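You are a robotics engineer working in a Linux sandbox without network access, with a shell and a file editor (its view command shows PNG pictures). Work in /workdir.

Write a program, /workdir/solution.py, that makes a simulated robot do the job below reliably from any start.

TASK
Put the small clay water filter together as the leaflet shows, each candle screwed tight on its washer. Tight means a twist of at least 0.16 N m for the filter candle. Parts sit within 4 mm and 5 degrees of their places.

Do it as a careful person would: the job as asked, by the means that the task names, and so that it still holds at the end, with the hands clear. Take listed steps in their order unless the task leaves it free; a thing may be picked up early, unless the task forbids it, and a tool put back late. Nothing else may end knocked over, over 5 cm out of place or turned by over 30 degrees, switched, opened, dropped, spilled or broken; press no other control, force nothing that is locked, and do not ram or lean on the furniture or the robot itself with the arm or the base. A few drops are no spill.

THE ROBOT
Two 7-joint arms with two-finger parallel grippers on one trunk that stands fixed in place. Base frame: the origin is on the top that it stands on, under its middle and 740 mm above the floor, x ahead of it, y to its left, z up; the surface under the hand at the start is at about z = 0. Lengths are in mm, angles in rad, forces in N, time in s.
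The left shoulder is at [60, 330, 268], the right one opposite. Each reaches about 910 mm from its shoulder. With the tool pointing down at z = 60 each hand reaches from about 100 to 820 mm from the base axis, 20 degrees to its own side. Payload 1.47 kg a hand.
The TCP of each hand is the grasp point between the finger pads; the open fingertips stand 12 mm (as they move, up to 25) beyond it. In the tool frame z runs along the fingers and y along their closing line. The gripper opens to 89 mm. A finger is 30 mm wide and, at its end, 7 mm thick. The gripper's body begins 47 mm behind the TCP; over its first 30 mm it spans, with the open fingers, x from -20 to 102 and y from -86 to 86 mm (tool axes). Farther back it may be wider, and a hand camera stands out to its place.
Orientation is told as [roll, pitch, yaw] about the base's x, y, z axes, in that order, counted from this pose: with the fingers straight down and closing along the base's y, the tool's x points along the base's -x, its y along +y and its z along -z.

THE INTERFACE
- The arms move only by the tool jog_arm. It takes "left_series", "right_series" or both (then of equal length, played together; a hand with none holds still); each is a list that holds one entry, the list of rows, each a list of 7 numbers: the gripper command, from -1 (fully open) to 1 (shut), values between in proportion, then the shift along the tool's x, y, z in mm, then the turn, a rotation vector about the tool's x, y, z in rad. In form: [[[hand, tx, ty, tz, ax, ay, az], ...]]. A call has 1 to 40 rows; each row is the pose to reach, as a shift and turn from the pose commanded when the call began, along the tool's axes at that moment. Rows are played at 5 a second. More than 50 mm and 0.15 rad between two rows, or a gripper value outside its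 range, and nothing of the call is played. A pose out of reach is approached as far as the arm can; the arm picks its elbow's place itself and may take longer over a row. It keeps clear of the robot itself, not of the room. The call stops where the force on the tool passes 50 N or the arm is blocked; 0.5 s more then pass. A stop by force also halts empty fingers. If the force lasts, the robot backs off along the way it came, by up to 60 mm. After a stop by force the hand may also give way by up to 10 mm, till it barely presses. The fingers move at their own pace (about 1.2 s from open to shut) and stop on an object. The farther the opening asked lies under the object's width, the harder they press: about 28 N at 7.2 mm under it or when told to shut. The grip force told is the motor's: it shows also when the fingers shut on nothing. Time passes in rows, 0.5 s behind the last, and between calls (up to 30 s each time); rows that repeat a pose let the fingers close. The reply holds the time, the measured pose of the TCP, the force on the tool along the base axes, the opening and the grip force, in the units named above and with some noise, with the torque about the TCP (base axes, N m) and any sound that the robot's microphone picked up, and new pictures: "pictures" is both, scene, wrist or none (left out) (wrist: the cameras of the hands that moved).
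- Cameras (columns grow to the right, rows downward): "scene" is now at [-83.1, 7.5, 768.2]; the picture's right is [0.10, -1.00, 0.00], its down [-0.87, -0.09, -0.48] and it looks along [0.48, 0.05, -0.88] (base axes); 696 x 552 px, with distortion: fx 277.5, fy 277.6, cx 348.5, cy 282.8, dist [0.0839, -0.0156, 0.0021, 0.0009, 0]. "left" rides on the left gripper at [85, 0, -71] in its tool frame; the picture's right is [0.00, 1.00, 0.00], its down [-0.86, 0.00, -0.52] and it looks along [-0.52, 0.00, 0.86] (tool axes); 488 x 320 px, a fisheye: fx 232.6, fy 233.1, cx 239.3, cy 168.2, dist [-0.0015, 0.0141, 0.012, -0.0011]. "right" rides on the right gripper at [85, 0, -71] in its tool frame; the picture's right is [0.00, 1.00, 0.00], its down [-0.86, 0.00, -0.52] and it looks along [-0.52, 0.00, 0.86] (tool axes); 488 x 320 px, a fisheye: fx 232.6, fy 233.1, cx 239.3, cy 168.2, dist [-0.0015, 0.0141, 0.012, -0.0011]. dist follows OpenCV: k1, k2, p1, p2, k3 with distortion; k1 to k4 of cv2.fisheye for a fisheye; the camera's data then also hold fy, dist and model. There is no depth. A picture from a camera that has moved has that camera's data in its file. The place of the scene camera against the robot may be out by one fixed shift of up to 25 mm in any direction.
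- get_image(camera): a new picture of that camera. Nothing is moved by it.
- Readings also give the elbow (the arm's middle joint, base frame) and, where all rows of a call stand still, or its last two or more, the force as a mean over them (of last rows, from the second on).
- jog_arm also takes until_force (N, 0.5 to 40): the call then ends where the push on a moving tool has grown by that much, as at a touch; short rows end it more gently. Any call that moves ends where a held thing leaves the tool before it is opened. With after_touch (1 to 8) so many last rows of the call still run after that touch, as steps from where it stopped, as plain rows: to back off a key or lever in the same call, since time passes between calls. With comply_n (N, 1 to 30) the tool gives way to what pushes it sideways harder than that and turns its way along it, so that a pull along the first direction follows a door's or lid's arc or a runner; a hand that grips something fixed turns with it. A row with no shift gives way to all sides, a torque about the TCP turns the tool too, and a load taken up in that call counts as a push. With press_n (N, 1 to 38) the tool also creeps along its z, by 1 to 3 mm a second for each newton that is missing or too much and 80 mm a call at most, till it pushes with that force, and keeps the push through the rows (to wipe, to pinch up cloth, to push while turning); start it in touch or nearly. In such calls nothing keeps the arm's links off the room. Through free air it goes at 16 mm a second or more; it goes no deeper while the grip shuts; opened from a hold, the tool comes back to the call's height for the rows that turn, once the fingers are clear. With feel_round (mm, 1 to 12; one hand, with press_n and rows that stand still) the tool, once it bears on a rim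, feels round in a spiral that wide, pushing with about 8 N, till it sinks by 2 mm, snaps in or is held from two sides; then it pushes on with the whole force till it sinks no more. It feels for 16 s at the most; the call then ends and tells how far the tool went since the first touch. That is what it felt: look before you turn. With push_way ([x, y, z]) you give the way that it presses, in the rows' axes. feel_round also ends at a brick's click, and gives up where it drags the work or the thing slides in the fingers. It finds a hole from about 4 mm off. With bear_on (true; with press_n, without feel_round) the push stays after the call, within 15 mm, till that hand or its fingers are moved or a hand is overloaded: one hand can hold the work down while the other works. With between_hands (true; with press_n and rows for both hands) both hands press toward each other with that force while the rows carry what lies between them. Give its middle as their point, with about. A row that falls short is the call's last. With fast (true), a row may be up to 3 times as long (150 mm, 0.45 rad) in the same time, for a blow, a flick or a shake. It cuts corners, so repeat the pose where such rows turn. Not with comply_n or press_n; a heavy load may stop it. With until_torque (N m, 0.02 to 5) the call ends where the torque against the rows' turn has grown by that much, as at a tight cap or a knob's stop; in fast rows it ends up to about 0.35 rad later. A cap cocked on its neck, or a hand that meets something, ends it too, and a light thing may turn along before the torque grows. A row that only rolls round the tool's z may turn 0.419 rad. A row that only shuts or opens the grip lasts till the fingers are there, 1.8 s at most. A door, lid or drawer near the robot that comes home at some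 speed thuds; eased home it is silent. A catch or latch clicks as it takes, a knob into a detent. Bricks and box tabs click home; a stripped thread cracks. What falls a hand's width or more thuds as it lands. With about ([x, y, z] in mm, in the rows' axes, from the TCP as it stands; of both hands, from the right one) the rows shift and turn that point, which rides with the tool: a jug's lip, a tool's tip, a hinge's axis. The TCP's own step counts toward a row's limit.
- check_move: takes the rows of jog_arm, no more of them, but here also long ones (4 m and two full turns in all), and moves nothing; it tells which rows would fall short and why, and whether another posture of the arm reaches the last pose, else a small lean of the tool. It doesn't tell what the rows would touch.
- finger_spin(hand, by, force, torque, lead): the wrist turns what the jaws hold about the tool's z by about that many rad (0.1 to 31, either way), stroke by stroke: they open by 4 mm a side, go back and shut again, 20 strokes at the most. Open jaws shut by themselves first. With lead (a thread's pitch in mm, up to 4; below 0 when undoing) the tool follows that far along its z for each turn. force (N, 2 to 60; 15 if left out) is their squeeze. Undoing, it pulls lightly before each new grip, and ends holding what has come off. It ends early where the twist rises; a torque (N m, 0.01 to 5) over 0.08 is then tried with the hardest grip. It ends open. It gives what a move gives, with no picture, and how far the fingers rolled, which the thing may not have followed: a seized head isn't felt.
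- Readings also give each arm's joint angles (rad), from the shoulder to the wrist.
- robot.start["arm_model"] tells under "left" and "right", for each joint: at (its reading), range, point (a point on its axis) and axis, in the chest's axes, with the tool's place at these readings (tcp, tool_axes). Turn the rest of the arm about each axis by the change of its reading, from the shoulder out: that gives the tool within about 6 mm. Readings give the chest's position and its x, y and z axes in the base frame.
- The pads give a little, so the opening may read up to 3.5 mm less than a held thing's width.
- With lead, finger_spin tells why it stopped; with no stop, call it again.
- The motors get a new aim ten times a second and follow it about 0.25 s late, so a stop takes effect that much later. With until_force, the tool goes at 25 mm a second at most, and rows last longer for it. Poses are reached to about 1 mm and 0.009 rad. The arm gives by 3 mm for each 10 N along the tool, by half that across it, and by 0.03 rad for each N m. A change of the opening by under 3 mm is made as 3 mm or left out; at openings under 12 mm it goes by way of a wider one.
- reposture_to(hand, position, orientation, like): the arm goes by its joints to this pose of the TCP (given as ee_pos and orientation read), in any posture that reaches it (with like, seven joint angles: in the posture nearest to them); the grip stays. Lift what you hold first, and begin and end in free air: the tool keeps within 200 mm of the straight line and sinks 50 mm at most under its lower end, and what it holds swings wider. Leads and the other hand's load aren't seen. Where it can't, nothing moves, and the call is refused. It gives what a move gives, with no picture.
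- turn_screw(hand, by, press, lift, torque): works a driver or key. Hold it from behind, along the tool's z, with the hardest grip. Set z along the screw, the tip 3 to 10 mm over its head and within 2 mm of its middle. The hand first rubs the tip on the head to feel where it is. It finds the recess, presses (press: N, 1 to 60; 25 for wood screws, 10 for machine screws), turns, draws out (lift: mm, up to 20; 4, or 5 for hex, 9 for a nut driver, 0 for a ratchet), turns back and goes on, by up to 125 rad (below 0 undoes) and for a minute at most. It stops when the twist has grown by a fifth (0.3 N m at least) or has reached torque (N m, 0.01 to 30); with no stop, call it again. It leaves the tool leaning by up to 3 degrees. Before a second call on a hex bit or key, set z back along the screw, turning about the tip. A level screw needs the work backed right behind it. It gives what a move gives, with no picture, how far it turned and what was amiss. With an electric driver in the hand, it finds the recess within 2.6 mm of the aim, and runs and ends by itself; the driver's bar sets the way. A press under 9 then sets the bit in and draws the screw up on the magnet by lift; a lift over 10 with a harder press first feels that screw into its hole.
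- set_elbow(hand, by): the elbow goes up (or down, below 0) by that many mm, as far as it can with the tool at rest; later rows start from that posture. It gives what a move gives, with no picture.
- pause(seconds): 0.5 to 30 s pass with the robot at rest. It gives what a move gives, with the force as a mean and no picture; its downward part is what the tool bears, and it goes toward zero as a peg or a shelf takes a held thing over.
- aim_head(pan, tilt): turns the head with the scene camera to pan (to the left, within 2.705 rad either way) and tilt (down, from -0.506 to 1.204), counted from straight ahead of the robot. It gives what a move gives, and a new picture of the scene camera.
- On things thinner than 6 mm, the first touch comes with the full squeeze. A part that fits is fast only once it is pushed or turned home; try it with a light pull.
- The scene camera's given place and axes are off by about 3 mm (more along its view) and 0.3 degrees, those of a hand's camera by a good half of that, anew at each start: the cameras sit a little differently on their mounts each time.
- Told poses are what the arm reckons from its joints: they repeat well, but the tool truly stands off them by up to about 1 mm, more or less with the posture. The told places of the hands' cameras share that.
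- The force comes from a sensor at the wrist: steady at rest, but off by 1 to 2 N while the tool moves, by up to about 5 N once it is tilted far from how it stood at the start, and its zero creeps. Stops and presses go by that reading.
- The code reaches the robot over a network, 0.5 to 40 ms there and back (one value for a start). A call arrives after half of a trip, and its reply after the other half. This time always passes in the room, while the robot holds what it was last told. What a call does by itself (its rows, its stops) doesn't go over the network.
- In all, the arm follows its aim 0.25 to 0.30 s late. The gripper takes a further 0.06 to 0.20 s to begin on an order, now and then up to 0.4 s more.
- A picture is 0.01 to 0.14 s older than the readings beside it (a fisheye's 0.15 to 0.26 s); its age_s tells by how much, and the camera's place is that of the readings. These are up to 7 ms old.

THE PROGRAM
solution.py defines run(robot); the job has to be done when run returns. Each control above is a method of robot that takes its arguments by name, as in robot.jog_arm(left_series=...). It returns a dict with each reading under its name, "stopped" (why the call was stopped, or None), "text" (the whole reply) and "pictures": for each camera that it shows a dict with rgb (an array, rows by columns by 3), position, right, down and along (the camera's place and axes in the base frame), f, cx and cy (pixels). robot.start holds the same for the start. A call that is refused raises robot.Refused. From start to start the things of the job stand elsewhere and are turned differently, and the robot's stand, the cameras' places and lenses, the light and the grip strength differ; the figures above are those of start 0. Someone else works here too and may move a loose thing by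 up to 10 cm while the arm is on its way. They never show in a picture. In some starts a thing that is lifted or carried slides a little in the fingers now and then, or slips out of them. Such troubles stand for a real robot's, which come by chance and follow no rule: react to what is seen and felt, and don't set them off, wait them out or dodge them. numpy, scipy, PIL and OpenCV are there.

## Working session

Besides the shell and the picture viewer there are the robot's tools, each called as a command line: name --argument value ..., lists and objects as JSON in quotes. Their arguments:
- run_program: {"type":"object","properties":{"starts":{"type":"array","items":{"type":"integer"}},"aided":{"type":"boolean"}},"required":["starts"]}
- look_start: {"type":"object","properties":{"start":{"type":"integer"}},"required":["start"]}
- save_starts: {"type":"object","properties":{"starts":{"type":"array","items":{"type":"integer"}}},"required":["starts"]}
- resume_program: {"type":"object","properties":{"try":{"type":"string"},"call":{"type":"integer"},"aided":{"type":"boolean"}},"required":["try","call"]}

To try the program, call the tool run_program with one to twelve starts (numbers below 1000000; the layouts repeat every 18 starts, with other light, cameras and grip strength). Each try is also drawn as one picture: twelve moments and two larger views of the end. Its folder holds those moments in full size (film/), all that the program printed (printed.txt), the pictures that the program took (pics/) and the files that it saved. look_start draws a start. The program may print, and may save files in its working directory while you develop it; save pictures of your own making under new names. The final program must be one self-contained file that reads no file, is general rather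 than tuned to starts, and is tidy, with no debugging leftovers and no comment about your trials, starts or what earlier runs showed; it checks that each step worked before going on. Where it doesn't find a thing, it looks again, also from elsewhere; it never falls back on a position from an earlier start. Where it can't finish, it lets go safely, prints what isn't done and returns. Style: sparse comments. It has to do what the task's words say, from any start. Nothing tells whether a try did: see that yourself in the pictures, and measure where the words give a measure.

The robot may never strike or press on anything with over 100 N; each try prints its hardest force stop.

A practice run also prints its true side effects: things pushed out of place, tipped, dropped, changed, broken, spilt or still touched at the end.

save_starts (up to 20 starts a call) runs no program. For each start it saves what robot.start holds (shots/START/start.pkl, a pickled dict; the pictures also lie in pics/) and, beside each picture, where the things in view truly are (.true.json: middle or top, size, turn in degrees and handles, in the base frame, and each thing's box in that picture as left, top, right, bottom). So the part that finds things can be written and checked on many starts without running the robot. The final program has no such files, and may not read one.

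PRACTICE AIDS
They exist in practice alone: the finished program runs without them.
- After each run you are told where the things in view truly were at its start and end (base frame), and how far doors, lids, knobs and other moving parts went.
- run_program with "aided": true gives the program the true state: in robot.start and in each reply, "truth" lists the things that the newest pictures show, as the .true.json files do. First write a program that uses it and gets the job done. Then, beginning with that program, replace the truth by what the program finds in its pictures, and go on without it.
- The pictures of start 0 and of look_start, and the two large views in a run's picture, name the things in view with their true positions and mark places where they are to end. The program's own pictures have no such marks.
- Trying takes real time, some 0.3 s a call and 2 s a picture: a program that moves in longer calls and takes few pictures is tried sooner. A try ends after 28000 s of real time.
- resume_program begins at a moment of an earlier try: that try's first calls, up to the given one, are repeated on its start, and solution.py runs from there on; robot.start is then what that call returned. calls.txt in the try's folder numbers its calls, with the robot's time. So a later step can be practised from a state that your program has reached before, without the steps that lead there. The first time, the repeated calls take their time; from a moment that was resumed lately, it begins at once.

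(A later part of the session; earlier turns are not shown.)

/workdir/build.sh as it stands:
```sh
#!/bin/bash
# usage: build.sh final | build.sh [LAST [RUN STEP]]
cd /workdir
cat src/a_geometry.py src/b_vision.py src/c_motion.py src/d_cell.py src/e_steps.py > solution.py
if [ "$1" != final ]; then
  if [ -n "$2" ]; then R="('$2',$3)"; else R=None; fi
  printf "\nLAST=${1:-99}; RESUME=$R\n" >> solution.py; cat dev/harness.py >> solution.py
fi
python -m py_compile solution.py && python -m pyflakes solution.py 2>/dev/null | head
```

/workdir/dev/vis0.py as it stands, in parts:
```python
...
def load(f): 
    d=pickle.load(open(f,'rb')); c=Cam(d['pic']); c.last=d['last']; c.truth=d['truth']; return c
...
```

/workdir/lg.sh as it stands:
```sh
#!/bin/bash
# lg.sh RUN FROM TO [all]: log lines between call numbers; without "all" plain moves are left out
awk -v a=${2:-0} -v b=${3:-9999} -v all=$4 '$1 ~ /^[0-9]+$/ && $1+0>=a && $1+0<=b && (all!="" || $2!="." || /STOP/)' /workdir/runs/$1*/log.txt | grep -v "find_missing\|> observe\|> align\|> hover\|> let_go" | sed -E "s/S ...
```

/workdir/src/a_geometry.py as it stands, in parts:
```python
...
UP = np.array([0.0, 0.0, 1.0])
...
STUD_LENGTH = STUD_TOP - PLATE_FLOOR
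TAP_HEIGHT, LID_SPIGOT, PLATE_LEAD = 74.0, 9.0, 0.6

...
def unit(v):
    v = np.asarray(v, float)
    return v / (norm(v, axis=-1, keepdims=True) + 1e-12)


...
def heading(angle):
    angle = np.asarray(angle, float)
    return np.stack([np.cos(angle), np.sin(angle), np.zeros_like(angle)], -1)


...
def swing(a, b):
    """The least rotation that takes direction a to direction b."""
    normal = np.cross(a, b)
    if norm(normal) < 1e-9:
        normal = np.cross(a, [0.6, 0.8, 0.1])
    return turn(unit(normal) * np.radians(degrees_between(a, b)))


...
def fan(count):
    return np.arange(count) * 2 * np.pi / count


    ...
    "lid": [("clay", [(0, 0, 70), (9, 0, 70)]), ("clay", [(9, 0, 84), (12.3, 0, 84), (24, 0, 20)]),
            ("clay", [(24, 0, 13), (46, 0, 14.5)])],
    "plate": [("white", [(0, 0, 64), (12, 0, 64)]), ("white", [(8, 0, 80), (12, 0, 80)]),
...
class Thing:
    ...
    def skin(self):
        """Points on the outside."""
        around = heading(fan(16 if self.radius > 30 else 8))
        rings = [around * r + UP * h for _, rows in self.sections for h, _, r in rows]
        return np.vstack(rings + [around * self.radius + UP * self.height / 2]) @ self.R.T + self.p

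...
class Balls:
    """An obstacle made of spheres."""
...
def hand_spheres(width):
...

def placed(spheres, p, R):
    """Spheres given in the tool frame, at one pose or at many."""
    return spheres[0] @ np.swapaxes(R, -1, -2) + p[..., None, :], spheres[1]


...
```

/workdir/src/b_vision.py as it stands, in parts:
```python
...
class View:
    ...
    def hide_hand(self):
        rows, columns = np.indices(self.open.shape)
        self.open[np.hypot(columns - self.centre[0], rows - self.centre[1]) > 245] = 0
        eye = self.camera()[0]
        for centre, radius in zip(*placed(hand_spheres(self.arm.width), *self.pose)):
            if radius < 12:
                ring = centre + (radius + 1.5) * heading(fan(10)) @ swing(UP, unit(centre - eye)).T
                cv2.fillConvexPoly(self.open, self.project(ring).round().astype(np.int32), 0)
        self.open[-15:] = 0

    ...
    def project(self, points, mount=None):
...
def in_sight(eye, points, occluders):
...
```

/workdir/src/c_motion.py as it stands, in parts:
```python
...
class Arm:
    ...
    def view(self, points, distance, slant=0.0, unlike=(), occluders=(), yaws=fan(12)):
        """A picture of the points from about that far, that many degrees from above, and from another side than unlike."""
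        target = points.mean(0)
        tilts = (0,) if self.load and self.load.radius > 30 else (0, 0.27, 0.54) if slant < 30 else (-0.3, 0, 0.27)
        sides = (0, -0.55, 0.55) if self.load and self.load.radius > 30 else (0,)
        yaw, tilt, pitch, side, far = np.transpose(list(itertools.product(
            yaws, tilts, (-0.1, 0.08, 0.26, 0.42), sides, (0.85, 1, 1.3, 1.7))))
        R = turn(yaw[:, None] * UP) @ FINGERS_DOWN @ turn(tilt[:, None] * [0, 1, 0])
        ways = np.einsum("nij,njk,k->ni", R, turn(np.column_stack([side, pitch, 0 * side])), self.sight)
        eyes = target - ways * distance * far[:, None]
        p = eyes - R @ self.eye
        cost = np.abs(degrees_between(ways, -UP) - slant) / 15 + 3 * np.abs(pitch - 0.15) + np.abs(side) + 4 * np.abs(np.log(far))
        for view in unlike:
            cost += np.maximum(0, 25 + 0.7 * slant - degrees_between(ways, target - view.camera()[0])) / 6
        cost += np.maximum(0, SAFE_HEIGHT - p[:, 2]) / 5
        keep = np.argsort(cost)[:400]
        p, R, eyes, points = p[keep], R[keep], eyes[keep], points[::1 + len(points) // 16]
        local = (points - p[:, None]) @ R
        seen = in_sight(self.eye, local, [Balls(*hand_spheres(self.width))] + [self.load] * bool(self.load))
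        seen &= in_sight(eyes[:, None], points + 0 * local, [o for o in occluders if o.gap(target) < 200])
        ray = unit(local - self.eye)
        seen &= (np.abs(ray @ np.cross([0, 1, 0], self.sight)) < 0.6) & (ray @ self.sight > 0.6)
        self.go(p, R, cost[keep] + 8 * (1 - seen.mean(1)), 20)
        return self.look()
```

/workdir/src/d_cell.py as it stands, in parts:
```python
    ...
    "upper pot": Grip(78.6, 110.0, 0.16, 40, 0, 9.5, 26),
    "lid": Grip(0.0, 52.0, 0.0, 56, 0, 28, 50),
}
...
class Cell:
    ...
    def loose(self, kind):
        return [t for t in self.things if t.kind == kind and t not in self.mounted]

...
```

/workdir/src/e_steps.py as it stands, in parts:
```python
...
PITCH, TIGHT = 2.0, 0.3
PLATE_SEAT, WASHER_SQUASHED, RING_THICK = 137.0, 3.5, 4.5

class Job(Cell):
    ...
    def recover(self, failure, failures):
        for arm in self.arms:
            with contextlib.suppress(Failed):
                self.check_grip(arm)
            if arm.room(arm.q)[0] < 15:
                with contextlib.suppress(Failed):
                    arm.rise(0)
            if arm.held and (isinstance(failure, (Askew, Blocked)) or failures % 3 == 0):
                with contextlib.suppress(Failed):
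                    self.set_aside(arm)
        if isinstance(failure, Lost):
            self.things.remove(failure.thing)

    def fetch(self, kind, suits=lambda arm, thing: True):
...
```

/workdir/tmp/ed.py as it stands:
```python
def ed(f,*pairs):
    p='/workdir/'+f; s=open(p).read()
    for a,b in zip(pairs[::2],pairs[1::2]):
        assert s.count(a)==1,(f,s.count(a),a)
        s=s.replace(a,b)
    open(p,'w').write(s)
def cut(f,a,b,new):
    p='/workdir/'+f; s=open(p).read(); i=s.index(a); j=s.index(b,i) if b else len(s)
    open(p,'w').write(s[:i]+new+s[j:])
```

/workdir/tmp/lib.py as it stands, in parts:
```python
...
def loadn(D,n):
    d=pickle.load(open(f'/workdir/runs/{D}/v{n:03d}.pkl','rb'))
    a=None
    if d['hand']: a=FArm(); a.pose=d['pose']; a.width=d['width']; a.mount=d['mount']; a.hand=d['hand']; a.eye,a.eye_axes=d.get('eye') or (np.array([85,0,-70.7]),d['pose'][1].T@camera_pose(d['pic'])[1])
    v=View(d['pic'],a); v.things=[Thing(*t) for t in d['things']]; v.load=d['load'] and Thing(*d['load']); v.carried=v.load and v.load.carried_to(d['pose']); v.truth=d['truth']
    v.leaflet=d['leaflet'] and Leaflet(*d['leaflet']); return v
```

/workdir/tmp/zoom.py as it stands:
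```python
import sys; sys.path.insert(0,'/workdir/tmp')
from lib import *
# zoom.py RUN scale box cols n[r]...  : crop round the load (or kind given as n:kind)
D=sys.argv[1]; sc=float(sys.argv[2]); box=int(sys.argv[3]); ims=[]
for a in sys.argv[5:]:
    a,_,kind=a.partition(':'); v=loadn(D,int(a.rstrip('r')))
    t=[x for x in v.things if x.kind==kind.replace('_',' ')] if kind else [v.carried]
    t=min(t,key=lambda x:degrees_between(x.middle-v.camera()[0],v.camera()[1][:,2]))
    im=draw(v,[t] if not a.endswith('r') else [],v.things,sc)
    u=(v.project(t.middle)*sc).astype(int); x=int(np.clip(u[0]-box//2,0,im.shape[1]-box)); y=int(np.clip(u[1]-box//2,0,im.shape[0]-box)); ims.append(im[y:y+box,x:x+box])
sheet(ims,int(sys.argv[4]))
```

```bash
cd /workdir; ./lg.sh 030 506 1200 all | head -80
```

```text
 506 #### step 11 call 506 cpu 1
 506 > stack upper pot <plate [371.1 81. 164.] tilt 0.0> 16.5 112 13.5
 507 . rep r t903 [428. -241.5 403.8] w 21.6 g 0.0 F [0. 0.3 0.2] Mz 0.0 q7 0.95 
 508 . rep r t905 [280.4 -423.4 439.5] w 21.6 g 0.0 F [0.3 -0.1 -0.1] Mz -0.01 q7 0.01 
 508 > pick L <upper pot [595.9 335.3 70.5] tilt 0.0>
 508 = approach [575.5 411.2 122.] z[-0.4 1.5 -9.9] x[9.7 2.6 -0.] cost 0.0 q[-0.1 0.2 0. 1.9 -0.2 1.1 0.3]
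 509 . jog l t906 [280.6 423.4 440.1] w 39.6 g 0.0 F [0.4 -0.1 0.1] Mz 0.0 q7 -0.01 
 510 . rep l t908 [535.7 334.8 232.8] w 39.6 g 0.1 F [0.2 -0.3 0.2] Mz 0.03 q7 -0.01 
 512 = measure True q0.98 [v73] <upper pot [596. 334.6 70.5] tilt 0.1> err[-1. -1.4 -0.5] tt0 ty45.0
 512 = approach [596. 413.2 122.] z[0. 1.6 -9.9] x[10. -0. -0.] cost 0.0 q[-0.1 0.3 0. 1.8 -0.2 1.1 0.]
 513 . rep l t911 [596.2 402.1 195.7] w 39.6 g 0.1 F [0.4 0. 0.1] Mz 0.02 q7 0.02 
 515 = measure True q0.93 [v73,v74] <upper pot [596.2 334.8 70.6] tilt 0.2> err[-0.8 -1.2 -0.4] tt0 ty45.0
 516 . jog l t913 [596.3 406.2 166.9] w 39.6 g 0.0 F [0.6 -0.1 0.2] Mz 0.03 q7 0.02 
 517 . jog l t916 [596.1 413.5 122.1] w 39.6 g 0.0 F [0.4 -0.1 0.] Mz 0.02 q7 0.03 force': 4} 
 518 . jog l t917 [596.1 413.5 122.1] w 8.0 g 27.9 F [0.6 -0.1 -0.1] Mz 0.06 q7 0.03 
 519 . jog l t919 [595.5 413.5 151.3] w 8.0 g 27.7 F [0.4 0.3 -6.4] Mz 0.02 q7 0.01 
 520 . rep l t921 [440.5 194.2 448.5] w 8.4 g 27.9 F [0.5 -0.2 -5.9] Mz 0.02 q7 0.38 
 521 . rep l t922 [326. 80. 422.3] w 8.4 g 28.4 F [0.6 -0.3 -6.2] Mz 0.01 q7 0.75 
 523 = measure True q0.84 [v75] <plate [369.4 82. 164.] tilt 0.0> err[-1.6 1. 0.] tt0 ty44.0 yaw 15.0 []
 523 = approach [348.9 158. 278.6] z[-0.4 1.5 -9.9] x[9.6 2.6 0.] cost 0.6 q[0.6 -0.4 0. 1.9 -0.1 1.7 0.9]
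 524 . rep l t925 [349.1 159. 387.8] w 8.0 g 27.7 F [0.5 0. -6.4] Mz 0.01 q7 0.89 
 526 = check_load q0.89/0.89 v76 mid [-0.3 85.4 39.7] axis [0.7 -8.8 -56.6] err[-0.6 0. -0.7] tt1 ty60.0
 527 . jog l t927 [347.8 157.6 383.4] w 8.0 g 28.0 F [0.4 0. -6.4] Mz 0.02 q7 0.89 force': 5} 
 528 . jog l t931 [348.1 158.3 297.9] w 8.0 g 28.4 F [0.6 0.1 -6.5] Mz 0.03 q7 0.91 force': 5} 
 529 . jog l t932 [347.7 156.5 297.5] w 8.0 g 27.8 F [0.6 0.1 -6.6] Mz 0.03 q7 0.92 
 530 . jog l t934 [348.6 157.5 298.] w 8.0 g 28.0 F [0.4 -0.1 -6.3] Mz 0.02 q7 0.91 
 532 = check_load q0.77/0.77 v77 mid [-0.4 85.5 40.2] axis [0.6 -8.6 -56.7] err[-1.3 0.2 -0.9] tt1 ty60.0
 533 . jog l t936 [348.4 157.9 294.1] w 8.0 g 27.8 F [0.5 -0.3 -6.4] Mz 0.03 q7 0.91 force': 5} 
 534 . jog l t939 [348.7 158.1 276.7] w 8.0 g 28.1 F [0.6 -0.8 -5.3] Mz 0.06 q7 0.91 force': 4} STOP 12
 534 = lower True off [0.2 0.3 0.2]
 535 . jog l t940 [348.7 157.4 276.7] w 26.0 g 0.1 F [0.5 -0.2 -0.2] Mz 0.01 q7 0.91 
 536 . jog l t942 [349.3 151.2 321.] w 26.0 g 0.1 F [0.2 0. 0.] Mz 0.01 q7 0.91 
 537 . rep l t943 [408. 147.7 364.2] w 26.0 g 0.1 F [0.5 0.2 0.] Mz -0.02 q7 1.33 
 540 . rep l t947 [435.4 43.1 364.1] w 26.0 g 0.0 F [0.5 0. 0.5] Mz 0.01 q7 0.12 
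 542 = measure True q0.85 [v78,v79] <upper pot [369.7 82.6 224.2] tilt 0.5> err[-1.3 -0.4 -0.8] tt0 ty60.0
 542 #### step 12 call 542 cpu 5
 542 > stack lid <upper pot [369.2 82.7 224.] tilt 0.0> 108 45 9
 542 > pick L <lid [584.5 126.9 35.] tilt 0.0>
 542 = approach [584.5 126.9 64.] z[0. 0. -10.] x[9.7 -2.6 0.] cost 0.0 q[0.4 0.4 0. 1.8 0. 1. 0.1]
 543 . jog l t950 [435.4 43.4 364.1] w 56.0 g 0.1 F [0.4 0.1 0.2] Mz 0.01 q7 0.12 
 544 . rep l t952 [511.9 82.7 344.] w 56.0 g 0.1 F [0.4 0. 0.] Mz -0.01 q7 -0.41 
 545 . rep l t953 [554.9 179.3 196.8] w 56.0 g 0.1 F [0.4 -0.2 0.1] Mz 0.0 q7 -1.00 
 547 = measure True q0.95 [v80] <lid [584.8 126.6 34.9] tilt 0.0> err[-2.2 -0.4 -0.1] tt0 ty45.0
 547 = approach [584.8 126.6 63.9] z[0. 0. -10.] x[2.6 -9.7 0.] cost 0.0 q[0.4 0.4 0. 1.8 -0. 1. -0.9]
 548 . rep l t956 [585.4 127.4 138.9] w 56.0 g 0.0 F [0.7 0. 0.1] Mz 0.0 q7 -0.94 
 550 = measure True q0.98 [v80,v81] <lid [584.9 126.7 34.8] tilt 0.0> err[-2.1 -0.3 -0.2] tt0 ty45.0
 551 . jog l t958 [585.1 127.2 109.4] w 56.0 g 0.0 F [0.7 -0.1 0.] Mz 0.0 q7 -0.94 
 552 . jog l t960 [585.3 127.1 64.2] w 56.0 g 0.3 F [0.5 -0.4 0.] Mz 0.01 q7 -0.94 force': 4} 
 553 . jog l t962 [585.3 127.2 64.] w 32.0 g 28.1 F [1.4 -0.1 0.4] Mz -0.03 q7 -0.94 
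 554 . jog l t963 [585.3 127.2 63.9] w 56.0 g 0.1 F [0.5 -0.3 0.2] Mz 0.01 q7 -0.94 
 555 . jog l t964 [585.4 126.4 113.8] w 56.0 g 0.0 F [0.4 -0.2 0.1] Mz 0.01 q7 -0.94 
 555 ! pick Failed the grasp missed the lid
 555 ! stack Failed the grasp missed the lid
 555 > recover the grasp missed the lid 1
 555 > stack lid <upper pot [369.2 82.7 224.] tilt 0.0> 108 45 9
 555 > pick L <lid [584.9 126.7 35.] tilt 0.0>
 555 = approach [584.9 126.7 64.] z[0. 0. -10.] x[2.6 -9.7 0.] cost 0.0 q[0.4 0.4 0. 1.8 -0. 1. -0.9]
 556 . jog l t965 [585.4 126.5 113.5] w 56.0 g 0.1 F [0.3 -0.3 0.1] Mz 0.01 q7 -0.94 
 557 . rep l t967 [554.2 179.3 196.6] w 56.0 g 0.0 F [0.4 -0.2 0.2] Mz -0.01 q7 -0.99 
 559 = measure True q0.95 [v82] <lid [584.3 126.9 34.8] tilt 0.0> err[-2.7 -0.1 -0.2] tt0 ty45.0
 559 = approach [584.3 126.9 63.8] z[0. 0. -10.] x[2.6 -9.7 0.] cost 0.0 q[0.4 0.4 0. 1.8 -0. 1. -0.9]
 560 . rep l t969 [584.9 127.4 139.] w 56.0 g 0.1 F [0.6 -0.3 -0.1] Mz 0.0 q7 -0.93 
 562 = measure True q0.98 [v82,v83] <lid [584.8 126.9 34.8] tilt 0.1> err[-2.2 -0.1 -0.2] tt0 ty45.0
 563 . jog l t971 [585.1 126.9 109.5] w 56.0 g 0.1 F [0.1 -0.4 0.1] Mz 0.0 q7 -0.93 
 564 . jog l t974 [584.8 127.1 63.9] w 56.0 g 0.0 F [0.6 -0.3 0.1] Mz 0.01 q7 -0.93 force': 4} 
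 565 . jog l t976 [585.2 126.9 64.1] w 32.0 g 27.3 F [1.8 -1. 0.2] Mz -0.01 q7 -0.94 
 566 . jog l t977 [585.2 126.9 64.1] w 56.0 g 0.0 F [0.5 -0.3 0.] Mz 0.0 q7 -0.94 
 567 . jog l t978 [584.7 126.8 114.1] w 56.0 g 0.1 F [0.4 -0.2 -0.1] Mz 0.0 q7 -0.94 
 567 ! pick Failed the grasp missed the lid
 567 ! stack Failed the grasp missed the lid
 567 > recover the grasp missed the lid 2
 567 > stack lid <upper pot [369.2 82.7 224.] tilt 0.0> 108 45 9
 567 > pick L <lid [584.8 126.9 35.] tilt 0.0>
 567 = approach [584.8 126.9 64.] z[0. 0. -10.] x[2.6 -9.7 0.] cost 0.0 q[0.4 0.4 0. 1.8 -0. 1. -0.9]
 568 . jog l t979 [584.7 126.8 113.8] w 56.0 g 0.0 F [0.5 -0.3 0.] Mz 0.01 q7 -0.94 
 569 . rep l t982 [555.2 178.2 195.7] w 56.0 g 0.0 F [0.5 -0.6 0.] Mz 0.01 q7 -0.99 
 571 = measure True q0.95 [v84] <lid [584.5 127. 34.8] tilt 0.0> err[-1.5 0. -0.2] tt0 ty45.0
 571 = approach [584.5 127. 63.8] z[0. 0. -10.] x[2.6 -9.7 0.] cost 0.0 q[0.4 0.4 0. 1.8 -0. 1. -0.9]
 572 . rep l t985 [584.9 127.6 139.3] w 56.0 g 0.1 F [0.4 -0.3 -0.2] Mz 0.01 q7 -0.93 
 574 = measure True q0.97 [v84,v85] <lid [584.6 127. 34.6] tilt 0.1> err[-1.4 0. -0.4] tt0 ty45.0
```

```bash
cd /workdir && python - <<'E'
import sys; sys.path.insert(0,'/workdir/tmp')
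from ed import *
ed('src/d_cell.py','56, 0, 28, 50','56, 0, 31.5, 50')
ed('src/a_geometry.py','[(24, 0, 13), (46, 0, 14.5)]','[(24, 0, 14), (46, 0, 15.5)]')
ed('src/c_motion.py','cost[keep] + 8 * (1 - seen.mean(1))','cost[keep] + 14 * (1 - seen.mean(1))')
E
python tmp/zoom.py 030_start3 3 500 2 81:lid 79:upper_pot; ./build.sh 12 029_start3 11
```

```text
(no output)
```

resume_program --try "029_start3" --call 506 --aided true

```text
start 3: the program ran to its end; ended at 998 s after 70 calls; force stops 0; side effects: none; picture: runs/031_start3/film.png
truly, at the start (base frame, mm): candle plate middle [117.0, -145.0, 27.0], turned 45.0 degrees; rubber washer middle [197.0, -327.0, 21.0], turned 45.0 degrees; rubber washer middle [236.0, -287.0, 21.0], turned 45.0 degrees; rubber washer middle [276.0, -247.0, 21.0], turned 45.0 degrees; sealing ring middle [325.0, -134.0, 23.0], turned 45.0 degrees; upper clay pot middle [598.0, 336.0, 71.0], turned 45.0 degrees; clay lid middle [587.0, 127.0, 35.0], turned 45.0 degrees; filter candle middle [748.0, 309.0, 34.0], turned -122.0 degrees; filter candle middle [707.0, 207.0, 34.0], turned 69.0 degrees; filter candle middle [480.0, 203.0, 34.0], turned -36.0 degrees; lower clay pot middle [393.0, 59.0, 85.0], turned 45.0 degrees; filter board middle [407.0, 46.0, 10.0], turned 45.0 degrees; filter leaflet middle [414.0, 448.0, 133.0], turned 44.0 degrees
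truly, at the end (base frame, mm): candle plate middle [371.0, 81.0, 164.0], turned 44.0 degrees; upper clay pot middle [371.0, 82.0, 225.0], turned 15.0 degrees; clay lid middle [372.0, 82.0, 299.0], turned 15.0 degrees; filter leaflet middle [414.0, 448.0, 133.0], turned 44.0 degrees
The filter is put together.
```

```bash
cd /workdir; ./lg.sh 031 506 1200 | grep -v approach| head -80
```

```text
 506 #### step 11 call 506 cpu 1
 506 > stack upper pot <plate [371.1 81. 164.] tilt 0.0> 16.5 112 13.5
 508 > pick L <upper pot [595.9 335.3 70.5] tilt 0.0>
 512 = measure True q0.97 [v73] <upper pot [596. 334.8 70.6] tilt 0.2> err[-1. -1.2 -0.4] tt0 ty45.0
 515 = measure True q0.97 [v73,v74] <upper pot [596. 335. 70.8] tilt 0.3> err[-1. -1. -0.2] tt0 ty45.0
 523 = measure True q0.84 [v75] <plate [369.4 82.1 164.] tilt 0.0> err[-1.6 1.1 0.] tt0 ty44.0 yaw 15.0 []
 526 = check_load q0.93/0.93 v76 mid [-0.4 85.3 39.7] axis [0.7 -8.9 -56.6] err[-0.9 -0. -0.9] tt0 ty15.0
 532 = check_load q0.79/0.79 v77 mid [-0.4 85.5 40.2] axis [0.7 -8.6 -56.7] err[-0.9 0.4 -1.1] tt0 ty15.0
 534 . jog l t940 [349.2 158.2 277.1] w 8.0 g 28.2 F [0.6 -0.6 -5.9] Mz 0.05 q7 0.90 force': 4} STOP 11
 534 = lower True off [0.4 -0.1 0.8]
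 543 = measure True q0.90 [v78,v79] <upper pot [370.6 82.5 224.4] tilt 0.2> err[-0.4 0.5 -0.6] tt0 ty15.0
 543 #### step 12 call 543 cpu 5
 543 > stack lid <upper pot [370.7 82.3 224.] tilt 0.0> 108 45 9
 543 > pick L <lid [584.5 126.9 35.] tilt 0.0>
 548 = measure True q0.95 [v80] <lid [584.9 127. 34.9] tilt 0.0> err[-2.1 -0. -0.1] tt0 ty45.0
 551 = measure True q0.98 [v80,v81] <lid [585.1 126.9 34.7] tilt 0.0> err[-1.9 -0.1 -0.3] tt0 ty45.0
 559 = measure True q0.69 [v82] <upper pot [370.3 82.8 224.] tilt 0.0> err[-0.7 0.8 -1.] tt0 ty15.0
 562 = check_load q0.87/0.87 v83 mid [-0.1 0.3 29.9] axis [0.6 -0.1 -57.3] err[-0.6 0. -0.8] tt0 ty15.0
 566 . jog l t985 [370.9 82.4 328.3] w 32.0 g 27.6 F [0.2 -0.6 -2.2] Mz 0.0 q7 -1.69 force': 4} STOP 9
 566 = lower True off [0.3 -0.3 1.9]
 574 = measure True q0.85 [v84,v85] <lid [370.6 81.8 298.9] tilt 0.6> err[-1.4 -0.2 -0.1] tt0 ty15.0
 574 > withdraw
 576 #### end cpu 9
```

View /workdir/tmp/v.png

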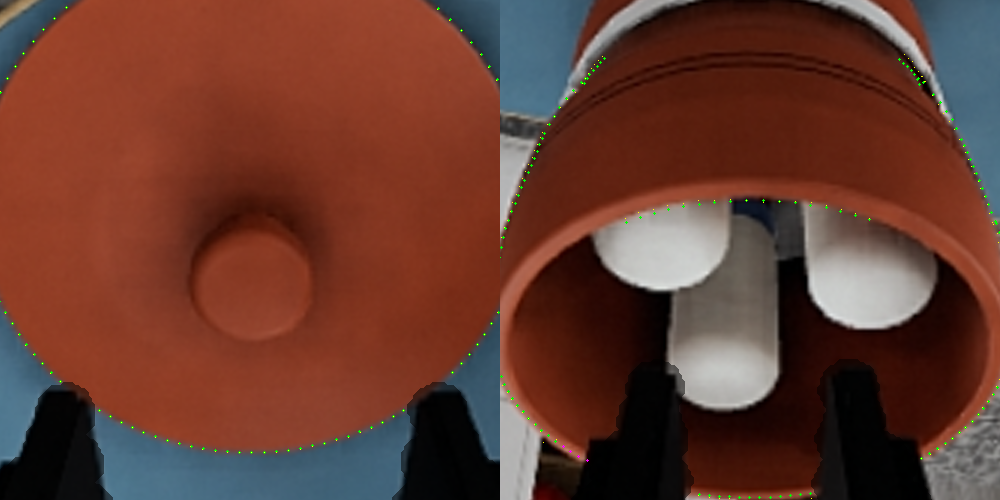

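```bash
cd /workdir && cat > tmp/t3.py <<'E'
import sys; sys.path.insert(0,'/workdir/tmp')
from lib import *
v=loadn('031_start3',75); plate=[t for t in v.things if t.kind=='plate'][0]
p,R=v.pose; pts=plate.skin(); pts=pts[::1+len(pts)//16]; local=(pts-p)@R
print(v.load.p,v.load.axis); print(local)
print(in_sight(v.arm.eye,local,[v.load])); print(in_sight(v.arm.eye,local,[Balls(*hand_spheres(8)),v.load]))
E
python tmp/t3.py
```

```text
[-0.56 95.02 96.51] [ 0.   -0.16 -0.99]
[[106.36 -16.55 273.51]
 [-17.32  16.43 273.27]
 [106.38 -16.55 261.51]
 [-17.3   16.43 261.27]
 [121.83 -20.68 265.54]
 [-32.76  20.56 265.24]
 [121.84 -20.68 261.54]
 [-32.76  20.56 261.24]
 [125.5  -21.66 265.55]
 [-36.44  21.54 265.23]
 [125.55 -21.66 243.55]
 [-36.39  21.54 243.23]
 [125.52 -21.66 258.55]
 [-36.42  21.54 258.23]]
[ True  True  True  True  True  True  True  True  True  True  True  True  True  True]
[False False False False False  True False  True False  True False  True False  True]
```

```bash
cd /workdir && python - <<'E'
import sys; sys.path.insert(0,'/workdir/tmp')
from ed import *
ed('src/c_motion.py','points[::1 + len(points) // 16]','points[::len(points) // 16 | 1]',
'[Balls(*hand_spheres(self.width))] + [self.load]','[Balls(*finger_spheres(self.width))] + [self.load]',
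'cost[keep] + 14 * (1 - seen.mean(1))','cost[keep] + 10 * (1 - seen.mean(1))')
ed('src/a_geometry.py','def placed(','''def finger_spheres(width):
    centres, radii = hand_spheres(width)
    return centres[radii < 12], radii[radii < 12]


def placed(''')
ed('src/b_vision.py','''placed(hand_spheres(self.arm.width), *self.pose)):
            if radius < 12:
                ring = centre + (radius + 1.5) * heading(fan(10)) @ swing(UP, unit(centre - eye)).T
                cv2.fillConvexPoly(self.open, self.project(ring).round().astype(np.int32), 0)
''','''placed(finger_spheres(self.arm.width), *self.pose)):
            ring = centre + (radius + 1.5) * heading(fan(10)) @ swing(UP, unit(centre - eye)).T
            cv2.fillConvexPoly(self.open, self.project(ring).round().astype(np.int32), 0)
''')
ed('src/e_steps.py','137.0, 3.5, 4.5','137.0, 3.5, 5.0')
ed('src/a_geometry.py','74.0, 9.0, 0.6','74.0, 8.0, 0.6')
ed('src/e_steps.py','''        if isinstance(failure, Lost):
            self.things.remove(failure.thing)
''','''        if isinstance(failure, Lost) and failure.thing in self.loose(failure.thing.kind) and failure.thing.kind != "lower pot":
            self.things.remove(failure.thing)
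''')
E
./build.sh
```

```text
(no output)
```

run_program --starts '[2,0]' --aided true

```text
start 2: the program ran to its end; ended at 343 s after 247 calls; force stops 0; side effects: none; picture: runs/032_start2/film.png
truly, at the start (base frame, mm): candle plate middle [435.0, -170.0, 27.0], turned 90.0 degrees; rubber washer middle [620.0, -242.0, 21.0], turned 90.0 degrees; rubber washer middle [620.0, -186.0, 21.0], turned 90.0 degrees; rubber washer middle [620.0, -130.0, 21.0], turned 90.0 degrees; sealing ring middle [575.0, -15.0, 23.0], turned 90.0 degrees; upper clay pot middle [485.0, 578.0, 71.0], turned -95.0 degrees; clay lid middle [575.0, 355.0, 35.0], turned 90.0 degrees; filter candle middle [615.0, 570.0, 58.0], turned 90.0 degrees; filter candle middle [653.0, 654.0, 27.0], turned 166.0 degrees; filter candle middle [273.0, 212.0, 23.0], turned 160.0 degrees; lower clay pot middle [486.0, 170.0, 85.0], turned 90.0 degrees; filter leaflet middle [230.0, 460.0, 133.0], turned 90.0 degrees; filter board middle [505.0, 170.0, 10.0], turned 90.0 degrees
truly, at the end (base frame, mm): candle plate middle [408.0, 43.0, 86.0], turned -174.0 degrees; rubber washer middle [412.0, 20.0, 49.0], turned -158.0 degrees; rubber washer middle [369.0, 51.0, 100.0], turned -127.0 degrees; rubber washer middle [442.0, 58.0, 104.0], turned -172.0 degrees; sealing ring middle [575.0, -15.0, 23.0], turned 90.0 degrees; upper clay pot middle [451.0, 512.0, 71.0], turned -90.0 degrees; clay lid middle [575.0, 355.0, 35.0], turned 90.0 degrees; filter candle middle [445.0, 15.0, 134.0], turned 171.0 degrees; filter candle middle [653.0, 654.0, 27.0], turned 166.0 degrees; filter candle middle [273.0, 212.0, 23.0], turned 160.0 degrees; filter leaflet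 middle [230.0, 460.0, 133.0], turned 90.0 degrees; lower clay pot middle [484.0, 171.0, 85.0], turned 87.0 degrees
the candle doesn't go onto its stud; trying again
the left arm was stopped on its way; trying again
the left arm was stopped on its way; trying again
the left arm was stopped on its way; trying again
the candle isn't where it was; trying again
^^^^
RuntimeError: dev budget

start 0: the program ran to its end; ended at 475 s after 309 calls; force stops 0; side effects: filter candle0 is still touched; picture: runs/032_start0/film.png
truly, at the start (base frame, mm): candle plate middle [117.0, -145.0, 27.0], turned 45.0 degrees; rubber washer middle [197.0, -327.0, 21.0], turned 45.0 degrees; rubber washer middle [236.0, -287.0, 21.0], turned 45.0 degrees; rubber washer middle [276.0, -247.0, 21.0], turned 45.0 degrees; sealing ring middle [325.0, -134.0, 23.0], turned 45.0 degrees; upper clay pot middle [597.0, 336.0, 71.0], turned 45.0 degrees; clay lid middle [587.0, 127.0, 35.0], turned 45.0 degrees; filter candle middle [771.0, 226.0, 34.0], turned 167.0 degrees; filter candle middle [714.0, 191.0, 58.0], turned 45.0 degrees; filter candle middle [434.0, 265.0, 34.0], turned 45.0 degrees; lower clay pot middle [393.0, 59.0, 85.0], turned 45.0 degrees; filter board middle [407.0, 46.0, 10.0], turned 45.0 degrees
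truly, at the end (base frame, mm): candle plate middle [370.0, 83.0, 164.0], turned 70.0 degrees; rubber washer middle [376.0, 42.0, 163.0], turned 94.0 degrees; rubber washer middle [330.0, 98.0, 163.0], turned 99.0 degrees; sealing ring middle [325.0, -134.0, 23.0], turned 45.0 degrees; upper clay pot middle [597.0, 336.0, 71.0], turned 45.0 degrees; clay lid middle [587.0, 128.0, 35.0], turned 45.0 degrees; filter candle middle [769.0, 227.0, 63.0], turned 167.0 degrees; filter candle middle [402.0, 110.0, 210.0], turned 152.0 degrees; filter candle middle [487.0, 62.0, 34.0], turned 7.0 degrees; filter board middle [407.0, 46.0, 10.0], turned 45.0 degrees; lower clay pot middle [392.0, 59.0, 85.0], turned 44.0 degrees; filter leaflet middle [435.0, 484.0, 133.0], turned 44.0 degrees
the right arm was stopped on its way; trying again
the right hand was stopped going up; trying again
the left arm was stopped on its way; trying again
the candle isn't where it was; trying again
the left arm can't go there: it found no way there; nothing moved; trying again
^^^^
RuntimeError: dev budget
```

```bash
cd /workdir; ls runs | tail -2; for r in $(ls runs | tail -2); do grep '####\| ! ' runs/$r/log.txt | cut -c1-120; done
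```

```text
032_start0
032_start2
   0 #### step 0 call 0 cpu 0
  61 #### step 1 call 61 cpu 19
  61 #### step 2 call 61 cpu 19
  74  ! observe Failed the right arm was stopped on its way
  74 ! place_plate Failed the right arm was stopped on its way
  94  ! pick Failed the right hand was stopped going up
  94 ! place_plate Failed the right hand was stopped going up
 125 #### step 3 call 125 cpu 28
 153 #### step 4 call 153 cpu 31
 186 #### step 5 call 186 cpu 34
 186   ! approach Blocked the right hand has no free way in
 186  ! pick Blocked the right hand has no free way in
 215 #### step 6 call 215 cpu 37
 229  ! hand_over Failed the left arm was stopped on its way
 229 ! mount_candle Failed the left arm was stopped on its way
 239   ! observe Lost the candle isn't where it was
 239  ! pick Lost the candle isn't where it was
 239 ! mount_candle Lost the candle isn't where it was
 296 #### step 7 call 296 cpu 46
 309  ! hand_over Failed the left arm can't go there: it found no way there; nothing moved
 309 ! mount_candle Failed the left arm can't go there: it found no way there; nothing moved
 310   #### end cpu 49
   0 #### step 0 call 0 cpu 0
  54 #### step 1 call 54 cpu 19
  54 #### step 2 call 54 cpu 19
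  82 #### step 3 call 82 cpu 22
 109 #### step 4 call 109 cpu 26
 136 #### step 5 call 136 cpu 29
 165 #### step 6 call 165 cpu 32
 225 ! mount_candle Askew the candle doesn't go onto its stud
 231   ! align Failed the candle met something on its way down
 231  ! set_aside Failed the candle met something on its way down
 233 ! mount_candle Failed the left arm was stopped on its way
 234 ! mount_candle Failed the left arm was stopped on its way
 236   ! hover Failed the left arm was stopped on its way
 236  ! set_aside Failed the left arm was stopped on its way
 237 ! mount_candle Failed the left arm was stopped on its way
 247   ! observe Lost the candle isn't where it was
 247  ! pick Lost the candle isn't where it was
 247 ! mount_candle Lost the candle isn't where it was
 248  #### end cpu 40
```

```bash
cd /workdir && W=230 ./lg.sh 032_start2 165 240 all | awk '$1<192 || $1>220' | cut -c1-200
```

```text
 165 = measure True q0.88 [v39,v40] <washer [420.6 147. 163.] tilt 0.5> err[-0.4 -0. 0.] tt0 ty165.0
 165 #### step 6 call 165 cpu 32
 165 > mount_candle 0
 166 . rep r t232 [461.2 -219.4 379.8] w 46.0 g 0.2 F [-0.3 0. 0.5] Mz -0.02 q7 0.61 
 167 . rep r t233 [280.7 -422.9 440.7] w 46.0 g 0.0 F [-0.1 0.7 0.3] Mz -0.01 q7 0.01 
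 167 > pick L <candle [614.9 569.9 57.2] tilt 0.0>
 167 = approach [614.9 569.9 92.] z[0. 0. -10.] x[8.7 5. 0.] cost 0.0 q[-0.4 0.5 0. 1.5 0. 1.1 0.1]
 168 . jog l t235 [281. 424.2 439.4] w 56.8 g 0.1 F [-0.2 0.2 0.1] Mz 0.0 q7 -0.01 
 169 . rep l t237 [562.3 540.3 209.7] w 56.8 g 0.1 F [0. 0.5 -0.1] Mz -0.02 q7 0.18 
 171 = measure True q0.89 [v41] <candle [614.2 569.7 56.9] tilt 0.0> err[-0.8 -0.3 -1.1] tt0 ty90.0
 171 = approach [614.2 569.7 91.7] z[0. 0. -10.] x[9.7 2.6 0.] cost 0.0 q[-0.4 0.5 0. 1.5 0. 1.1 -0.1]
 172 . rep l t240 [614.4 569.5 165.7] w 56.8 g 0.1 F [-0.1 0. 0.] Mz 0.01 q7 -0.14 
 174 = measure True q0.83 [v41,v42] <candle [614.3 569.8 56.6] tilt 0.1> err[-0.7 -0.2 -1.4] tt0 ty90.0
 175 . jog l t242 [614.6 569.8 138.7] w 56.8 g 0.0 F [0. 0.1 0.7] Mz 0.01 q7 -0.15 
 176 . jog l t244 [614.4 569.7 92.2] w 56.8 g 0.0 F [0. 0.1 0.2] Mz 0.01 q7 -0.15 force': 4} 
 177 . jog l t246 [614.4 570.1 92.5] w 43.6 g 21.2 F [-0.1 0.1 0.5] Mz 0.0 q7 -0.15 
 178 . jog l t247 [614.1 569.6 122.1] w 43.6 g 21.2 F [-0.2 0.1 -1.2] Mz 0.0 q7 -0.15 
 179 . rep l t250 [584.4 338.8 344.8] w 43.6 g 21.3 F [0. 0.4 -1.9] Mz -0.01 q7 -0.15 
 180 . rep l t251 [461.2 171.2 271.5] w 43.6 g 21.8 F [0. 0.2 -1.3] Mz 0.01 q7 -0.14 
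 182 = measure True q0.89 [v43] <plate [456.1 170.1 164.] tilt 0.0> err[0.1 0.1 0.] tt0 ty123.0 yaw -27.1 [0, 1, 2]
 182 = approach [493.5 151. 255.] z[-0. -0. -10.] x[-2.6 9.7 0.] cost 0.0 q[0.4 -0. 0. 1.7 0. 1.5 2.2]
 183 . rep l t257 [493.5 150.6 357.5] w 43.1 g 20.6 F [0.1 -0.2 -1.5] Mz 0.0 q7 2.22 
 185 = check_load q0.71/0.71 v44 mid [0.7 0.1 37.4] axis [-0.5 0. -57.3] err[-0.6 1.4 4.1] tt0 ty-177.0
 185 = measure True q0.96 [v43,v44] <plate [455.9 170.1 164.] tilt 0.0> err[-0.1 0.1 0.] tt0 ty123.0 yaw -26.9 [0, 1, 2]
 186 . jog l t263 [493.6 150.9 263.] w 43.1 g 21.0 F [0. 0.1 -1.] Mz 0.01 q7 2.21 force': 5} 
 187 . jog l t265 [493.7 149.9 263.2] w 43.1 g 20.6 F [-0.1 0.1 -0.9] Mz 0.0 q7 2.21 
 188 . jog l t266 [493.9 150.6 261.2] w 43.1 g 20.9 F [-0.4 0.8 -0.1] Mz 0.0 q7 2.21 force': 1.5} STOP 5
 188 = lower False off [-0.2 0.3 7.1]
 189 . jog l t267 [495. 150.2 263.6] w 43.1 g 20.8 F [-0.4 0.2 -1.1] Mz 0.0 q7 2.21 
 190 . jog l t268 [495.2 149.5 263.4] w 43.1 g 20.6 F [-0.6 0.1 -0.1] Mz 0.01 q7 2.21 force': 1.5} STOP 3
 190 = lower False off [2. -1.1 9.3]
 191 . jog l t270 [494.3 151.7 263.4] w 43.1 g 20.6 F [0. 0.2 -1.2] Mz 0.0 q7 2.20 
 221 . jog l t308 [495. 147.8 264.5] w 43.1 g 20.9 F [-3.6 0.8 -0.5] Mz 0.01 q7 2.22 
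 222 . jog l t309 [495.7 148.1 265.] w 43.1 g 20.9 F [-1.7 0.1 -2.1] Mz 0.0 q7 2.22 force': 1.5} STOP 3
 222 = lower False off [1.9 -2.4 10.9]
 223 . jog l t310 [495.9 148.4 265.] w 43.1 g 20.9 F [-4.6 -0.9 1.] Mz 0.0 q7 2.21 
 224 . jog l t312 [496.1 148.8 265.4] w 43.1 g 20.9 F [-1.5 0. -1.8] Mz 0.02 q7 2.22 force': 1.5} STOP 3
 224 = lower False off [2.6 -1.8 11.3]
 225 . jog l t313 [497.1 149.3 294.8] w 43.1 g 20.3 F [-0.1 0.1 -2.8] Mz 0.0 q7 2.21 
 225 ! mount_candle Askew the candle doesn't go onto its stud
 225 > recover the candle doesn't go onto its stud 1
 225 > set_aside L
 225 = approach [405.8 -95.3 97.6] z[-0. -0.1 -10.] x[2.6 9.7 -0.1] cost 0.3 q[0.9 0.3 0. 1.8 0. 1. 2.2]
 226 . rep l t315 [469.6 25.9 356.9] w 43.1 g 20.8 F [0.6 0.3 -2.9] Mz -0.02 q7 2.20 
 227 . rep l t317 [405.9 -96.2 155.3] w 43.1 g 20.9 F [-0.1 0.2 -2.8] Mz 0.0 q7 2.20 
 229 = check_load q0.66/0.66 v45 mid [1.5 0. 39.9] axis [0.7 0.2 -57.3] err[0.3 1.3 1.2] tt1 ty153.0
 230 . jog l t320 [405. -97.1 121.9] w 43.1 g 21.1 F [-0.1 0. -2.6] Mz 0.0 q7 2.21 force': 5} STOP 9
 231 . jog l t321 [405.2 -96.5 132.1] w 43.1 g 20.8 F [-0.2 0.1 -3.] Mz 0.0 q7 2.21 
 231 ! align Failed the candle met something on its way down
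 231 ! set_aside Failed the candle met something on its way down
 231 > mount_candle 0
 232 . rep l t324 [446.3 139.1 382.2] w 43.1 g 20.4 F [0.3 0.2 -2.9] Mz -0.01 q7 0.98 
 233 . rep l t325 [464.8 131.7 284.] w 43.1 g 22.4 F [3.6 0.7 15.5] Mz -0.16 q7 0.98 
 233 ! mount_candle Failed the left arm was stopped on its way
 233 > recover the left arm was stopped on its way 2
 233 > mount_candle 0
 234 . rep l t326 [464.1 131.2 283.7] w 43.1 g 21.1 F [2.9 0.3 14.1] Mz -0.15 q7 0.98 
 234 ! mount_candle Failed the left arm was stopped on its way
 234 > recover the left arm was stopped on its way 3
 234 > set_aside L
 234 = approach [404. -5.4 100.1] z[0.1 -0. -10.] x[9.7 2.6 0.1] cost 0.8 q[0.8 0.1 0. 2.1 -0. 0.9 1.]
 235 . rep l t327 [442.2 60.4 337.9] w 43.1 g 20.9 F [0.6 0.1 -2.2] Mz -0.03 q7 1.01 
 236 . rep l t329 [401.4 -9.6 161.2] w 56.3 g 21.6 F [-5.9 -4.5 6.1] Mz 0.72 q7 1.10 
 236 ! hover Failed the left arm was stopped on its way
 236 ! set_aside Failed the left arm was stopped on its way
 236 > mount_candle 0
 237 . rep l t331 [427.9 36.8 268.5] w 22.4 g 1.6 F [5.8 -0.8 6.7] Mz 0.01 q7 0.88 STOP stopped (left hand): the held thing left the tool; the commanded pose 
 237 ! mount_candle Failed the left arm was stopped on its way
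 237 > recover the left arm was stopped on its way 4
 237 > mount_candle 0
 237 > pick L <candle [614.3 569.8 57.2] tilt 0.0>
 237 = approach [614.3 569.8 92.] z[0. 0. -10.] x[8.7 5. 0.] cost 0.0 q[-0.4 0.5 0. 1.5 0. 1.1 0.1]
 238 . jog l t333 [428.8 34.4 276.1] w 56.8 g 0.0 F [0.5 -0.1 -0.3] Mz -0.01 q7 0.88 
 239 . rep l t335 [583.2 519.3 209.7] w 56.8 g 0.1 F [-0.6 0.6 -0.9] Mz -0.04 q7 0.90 
```

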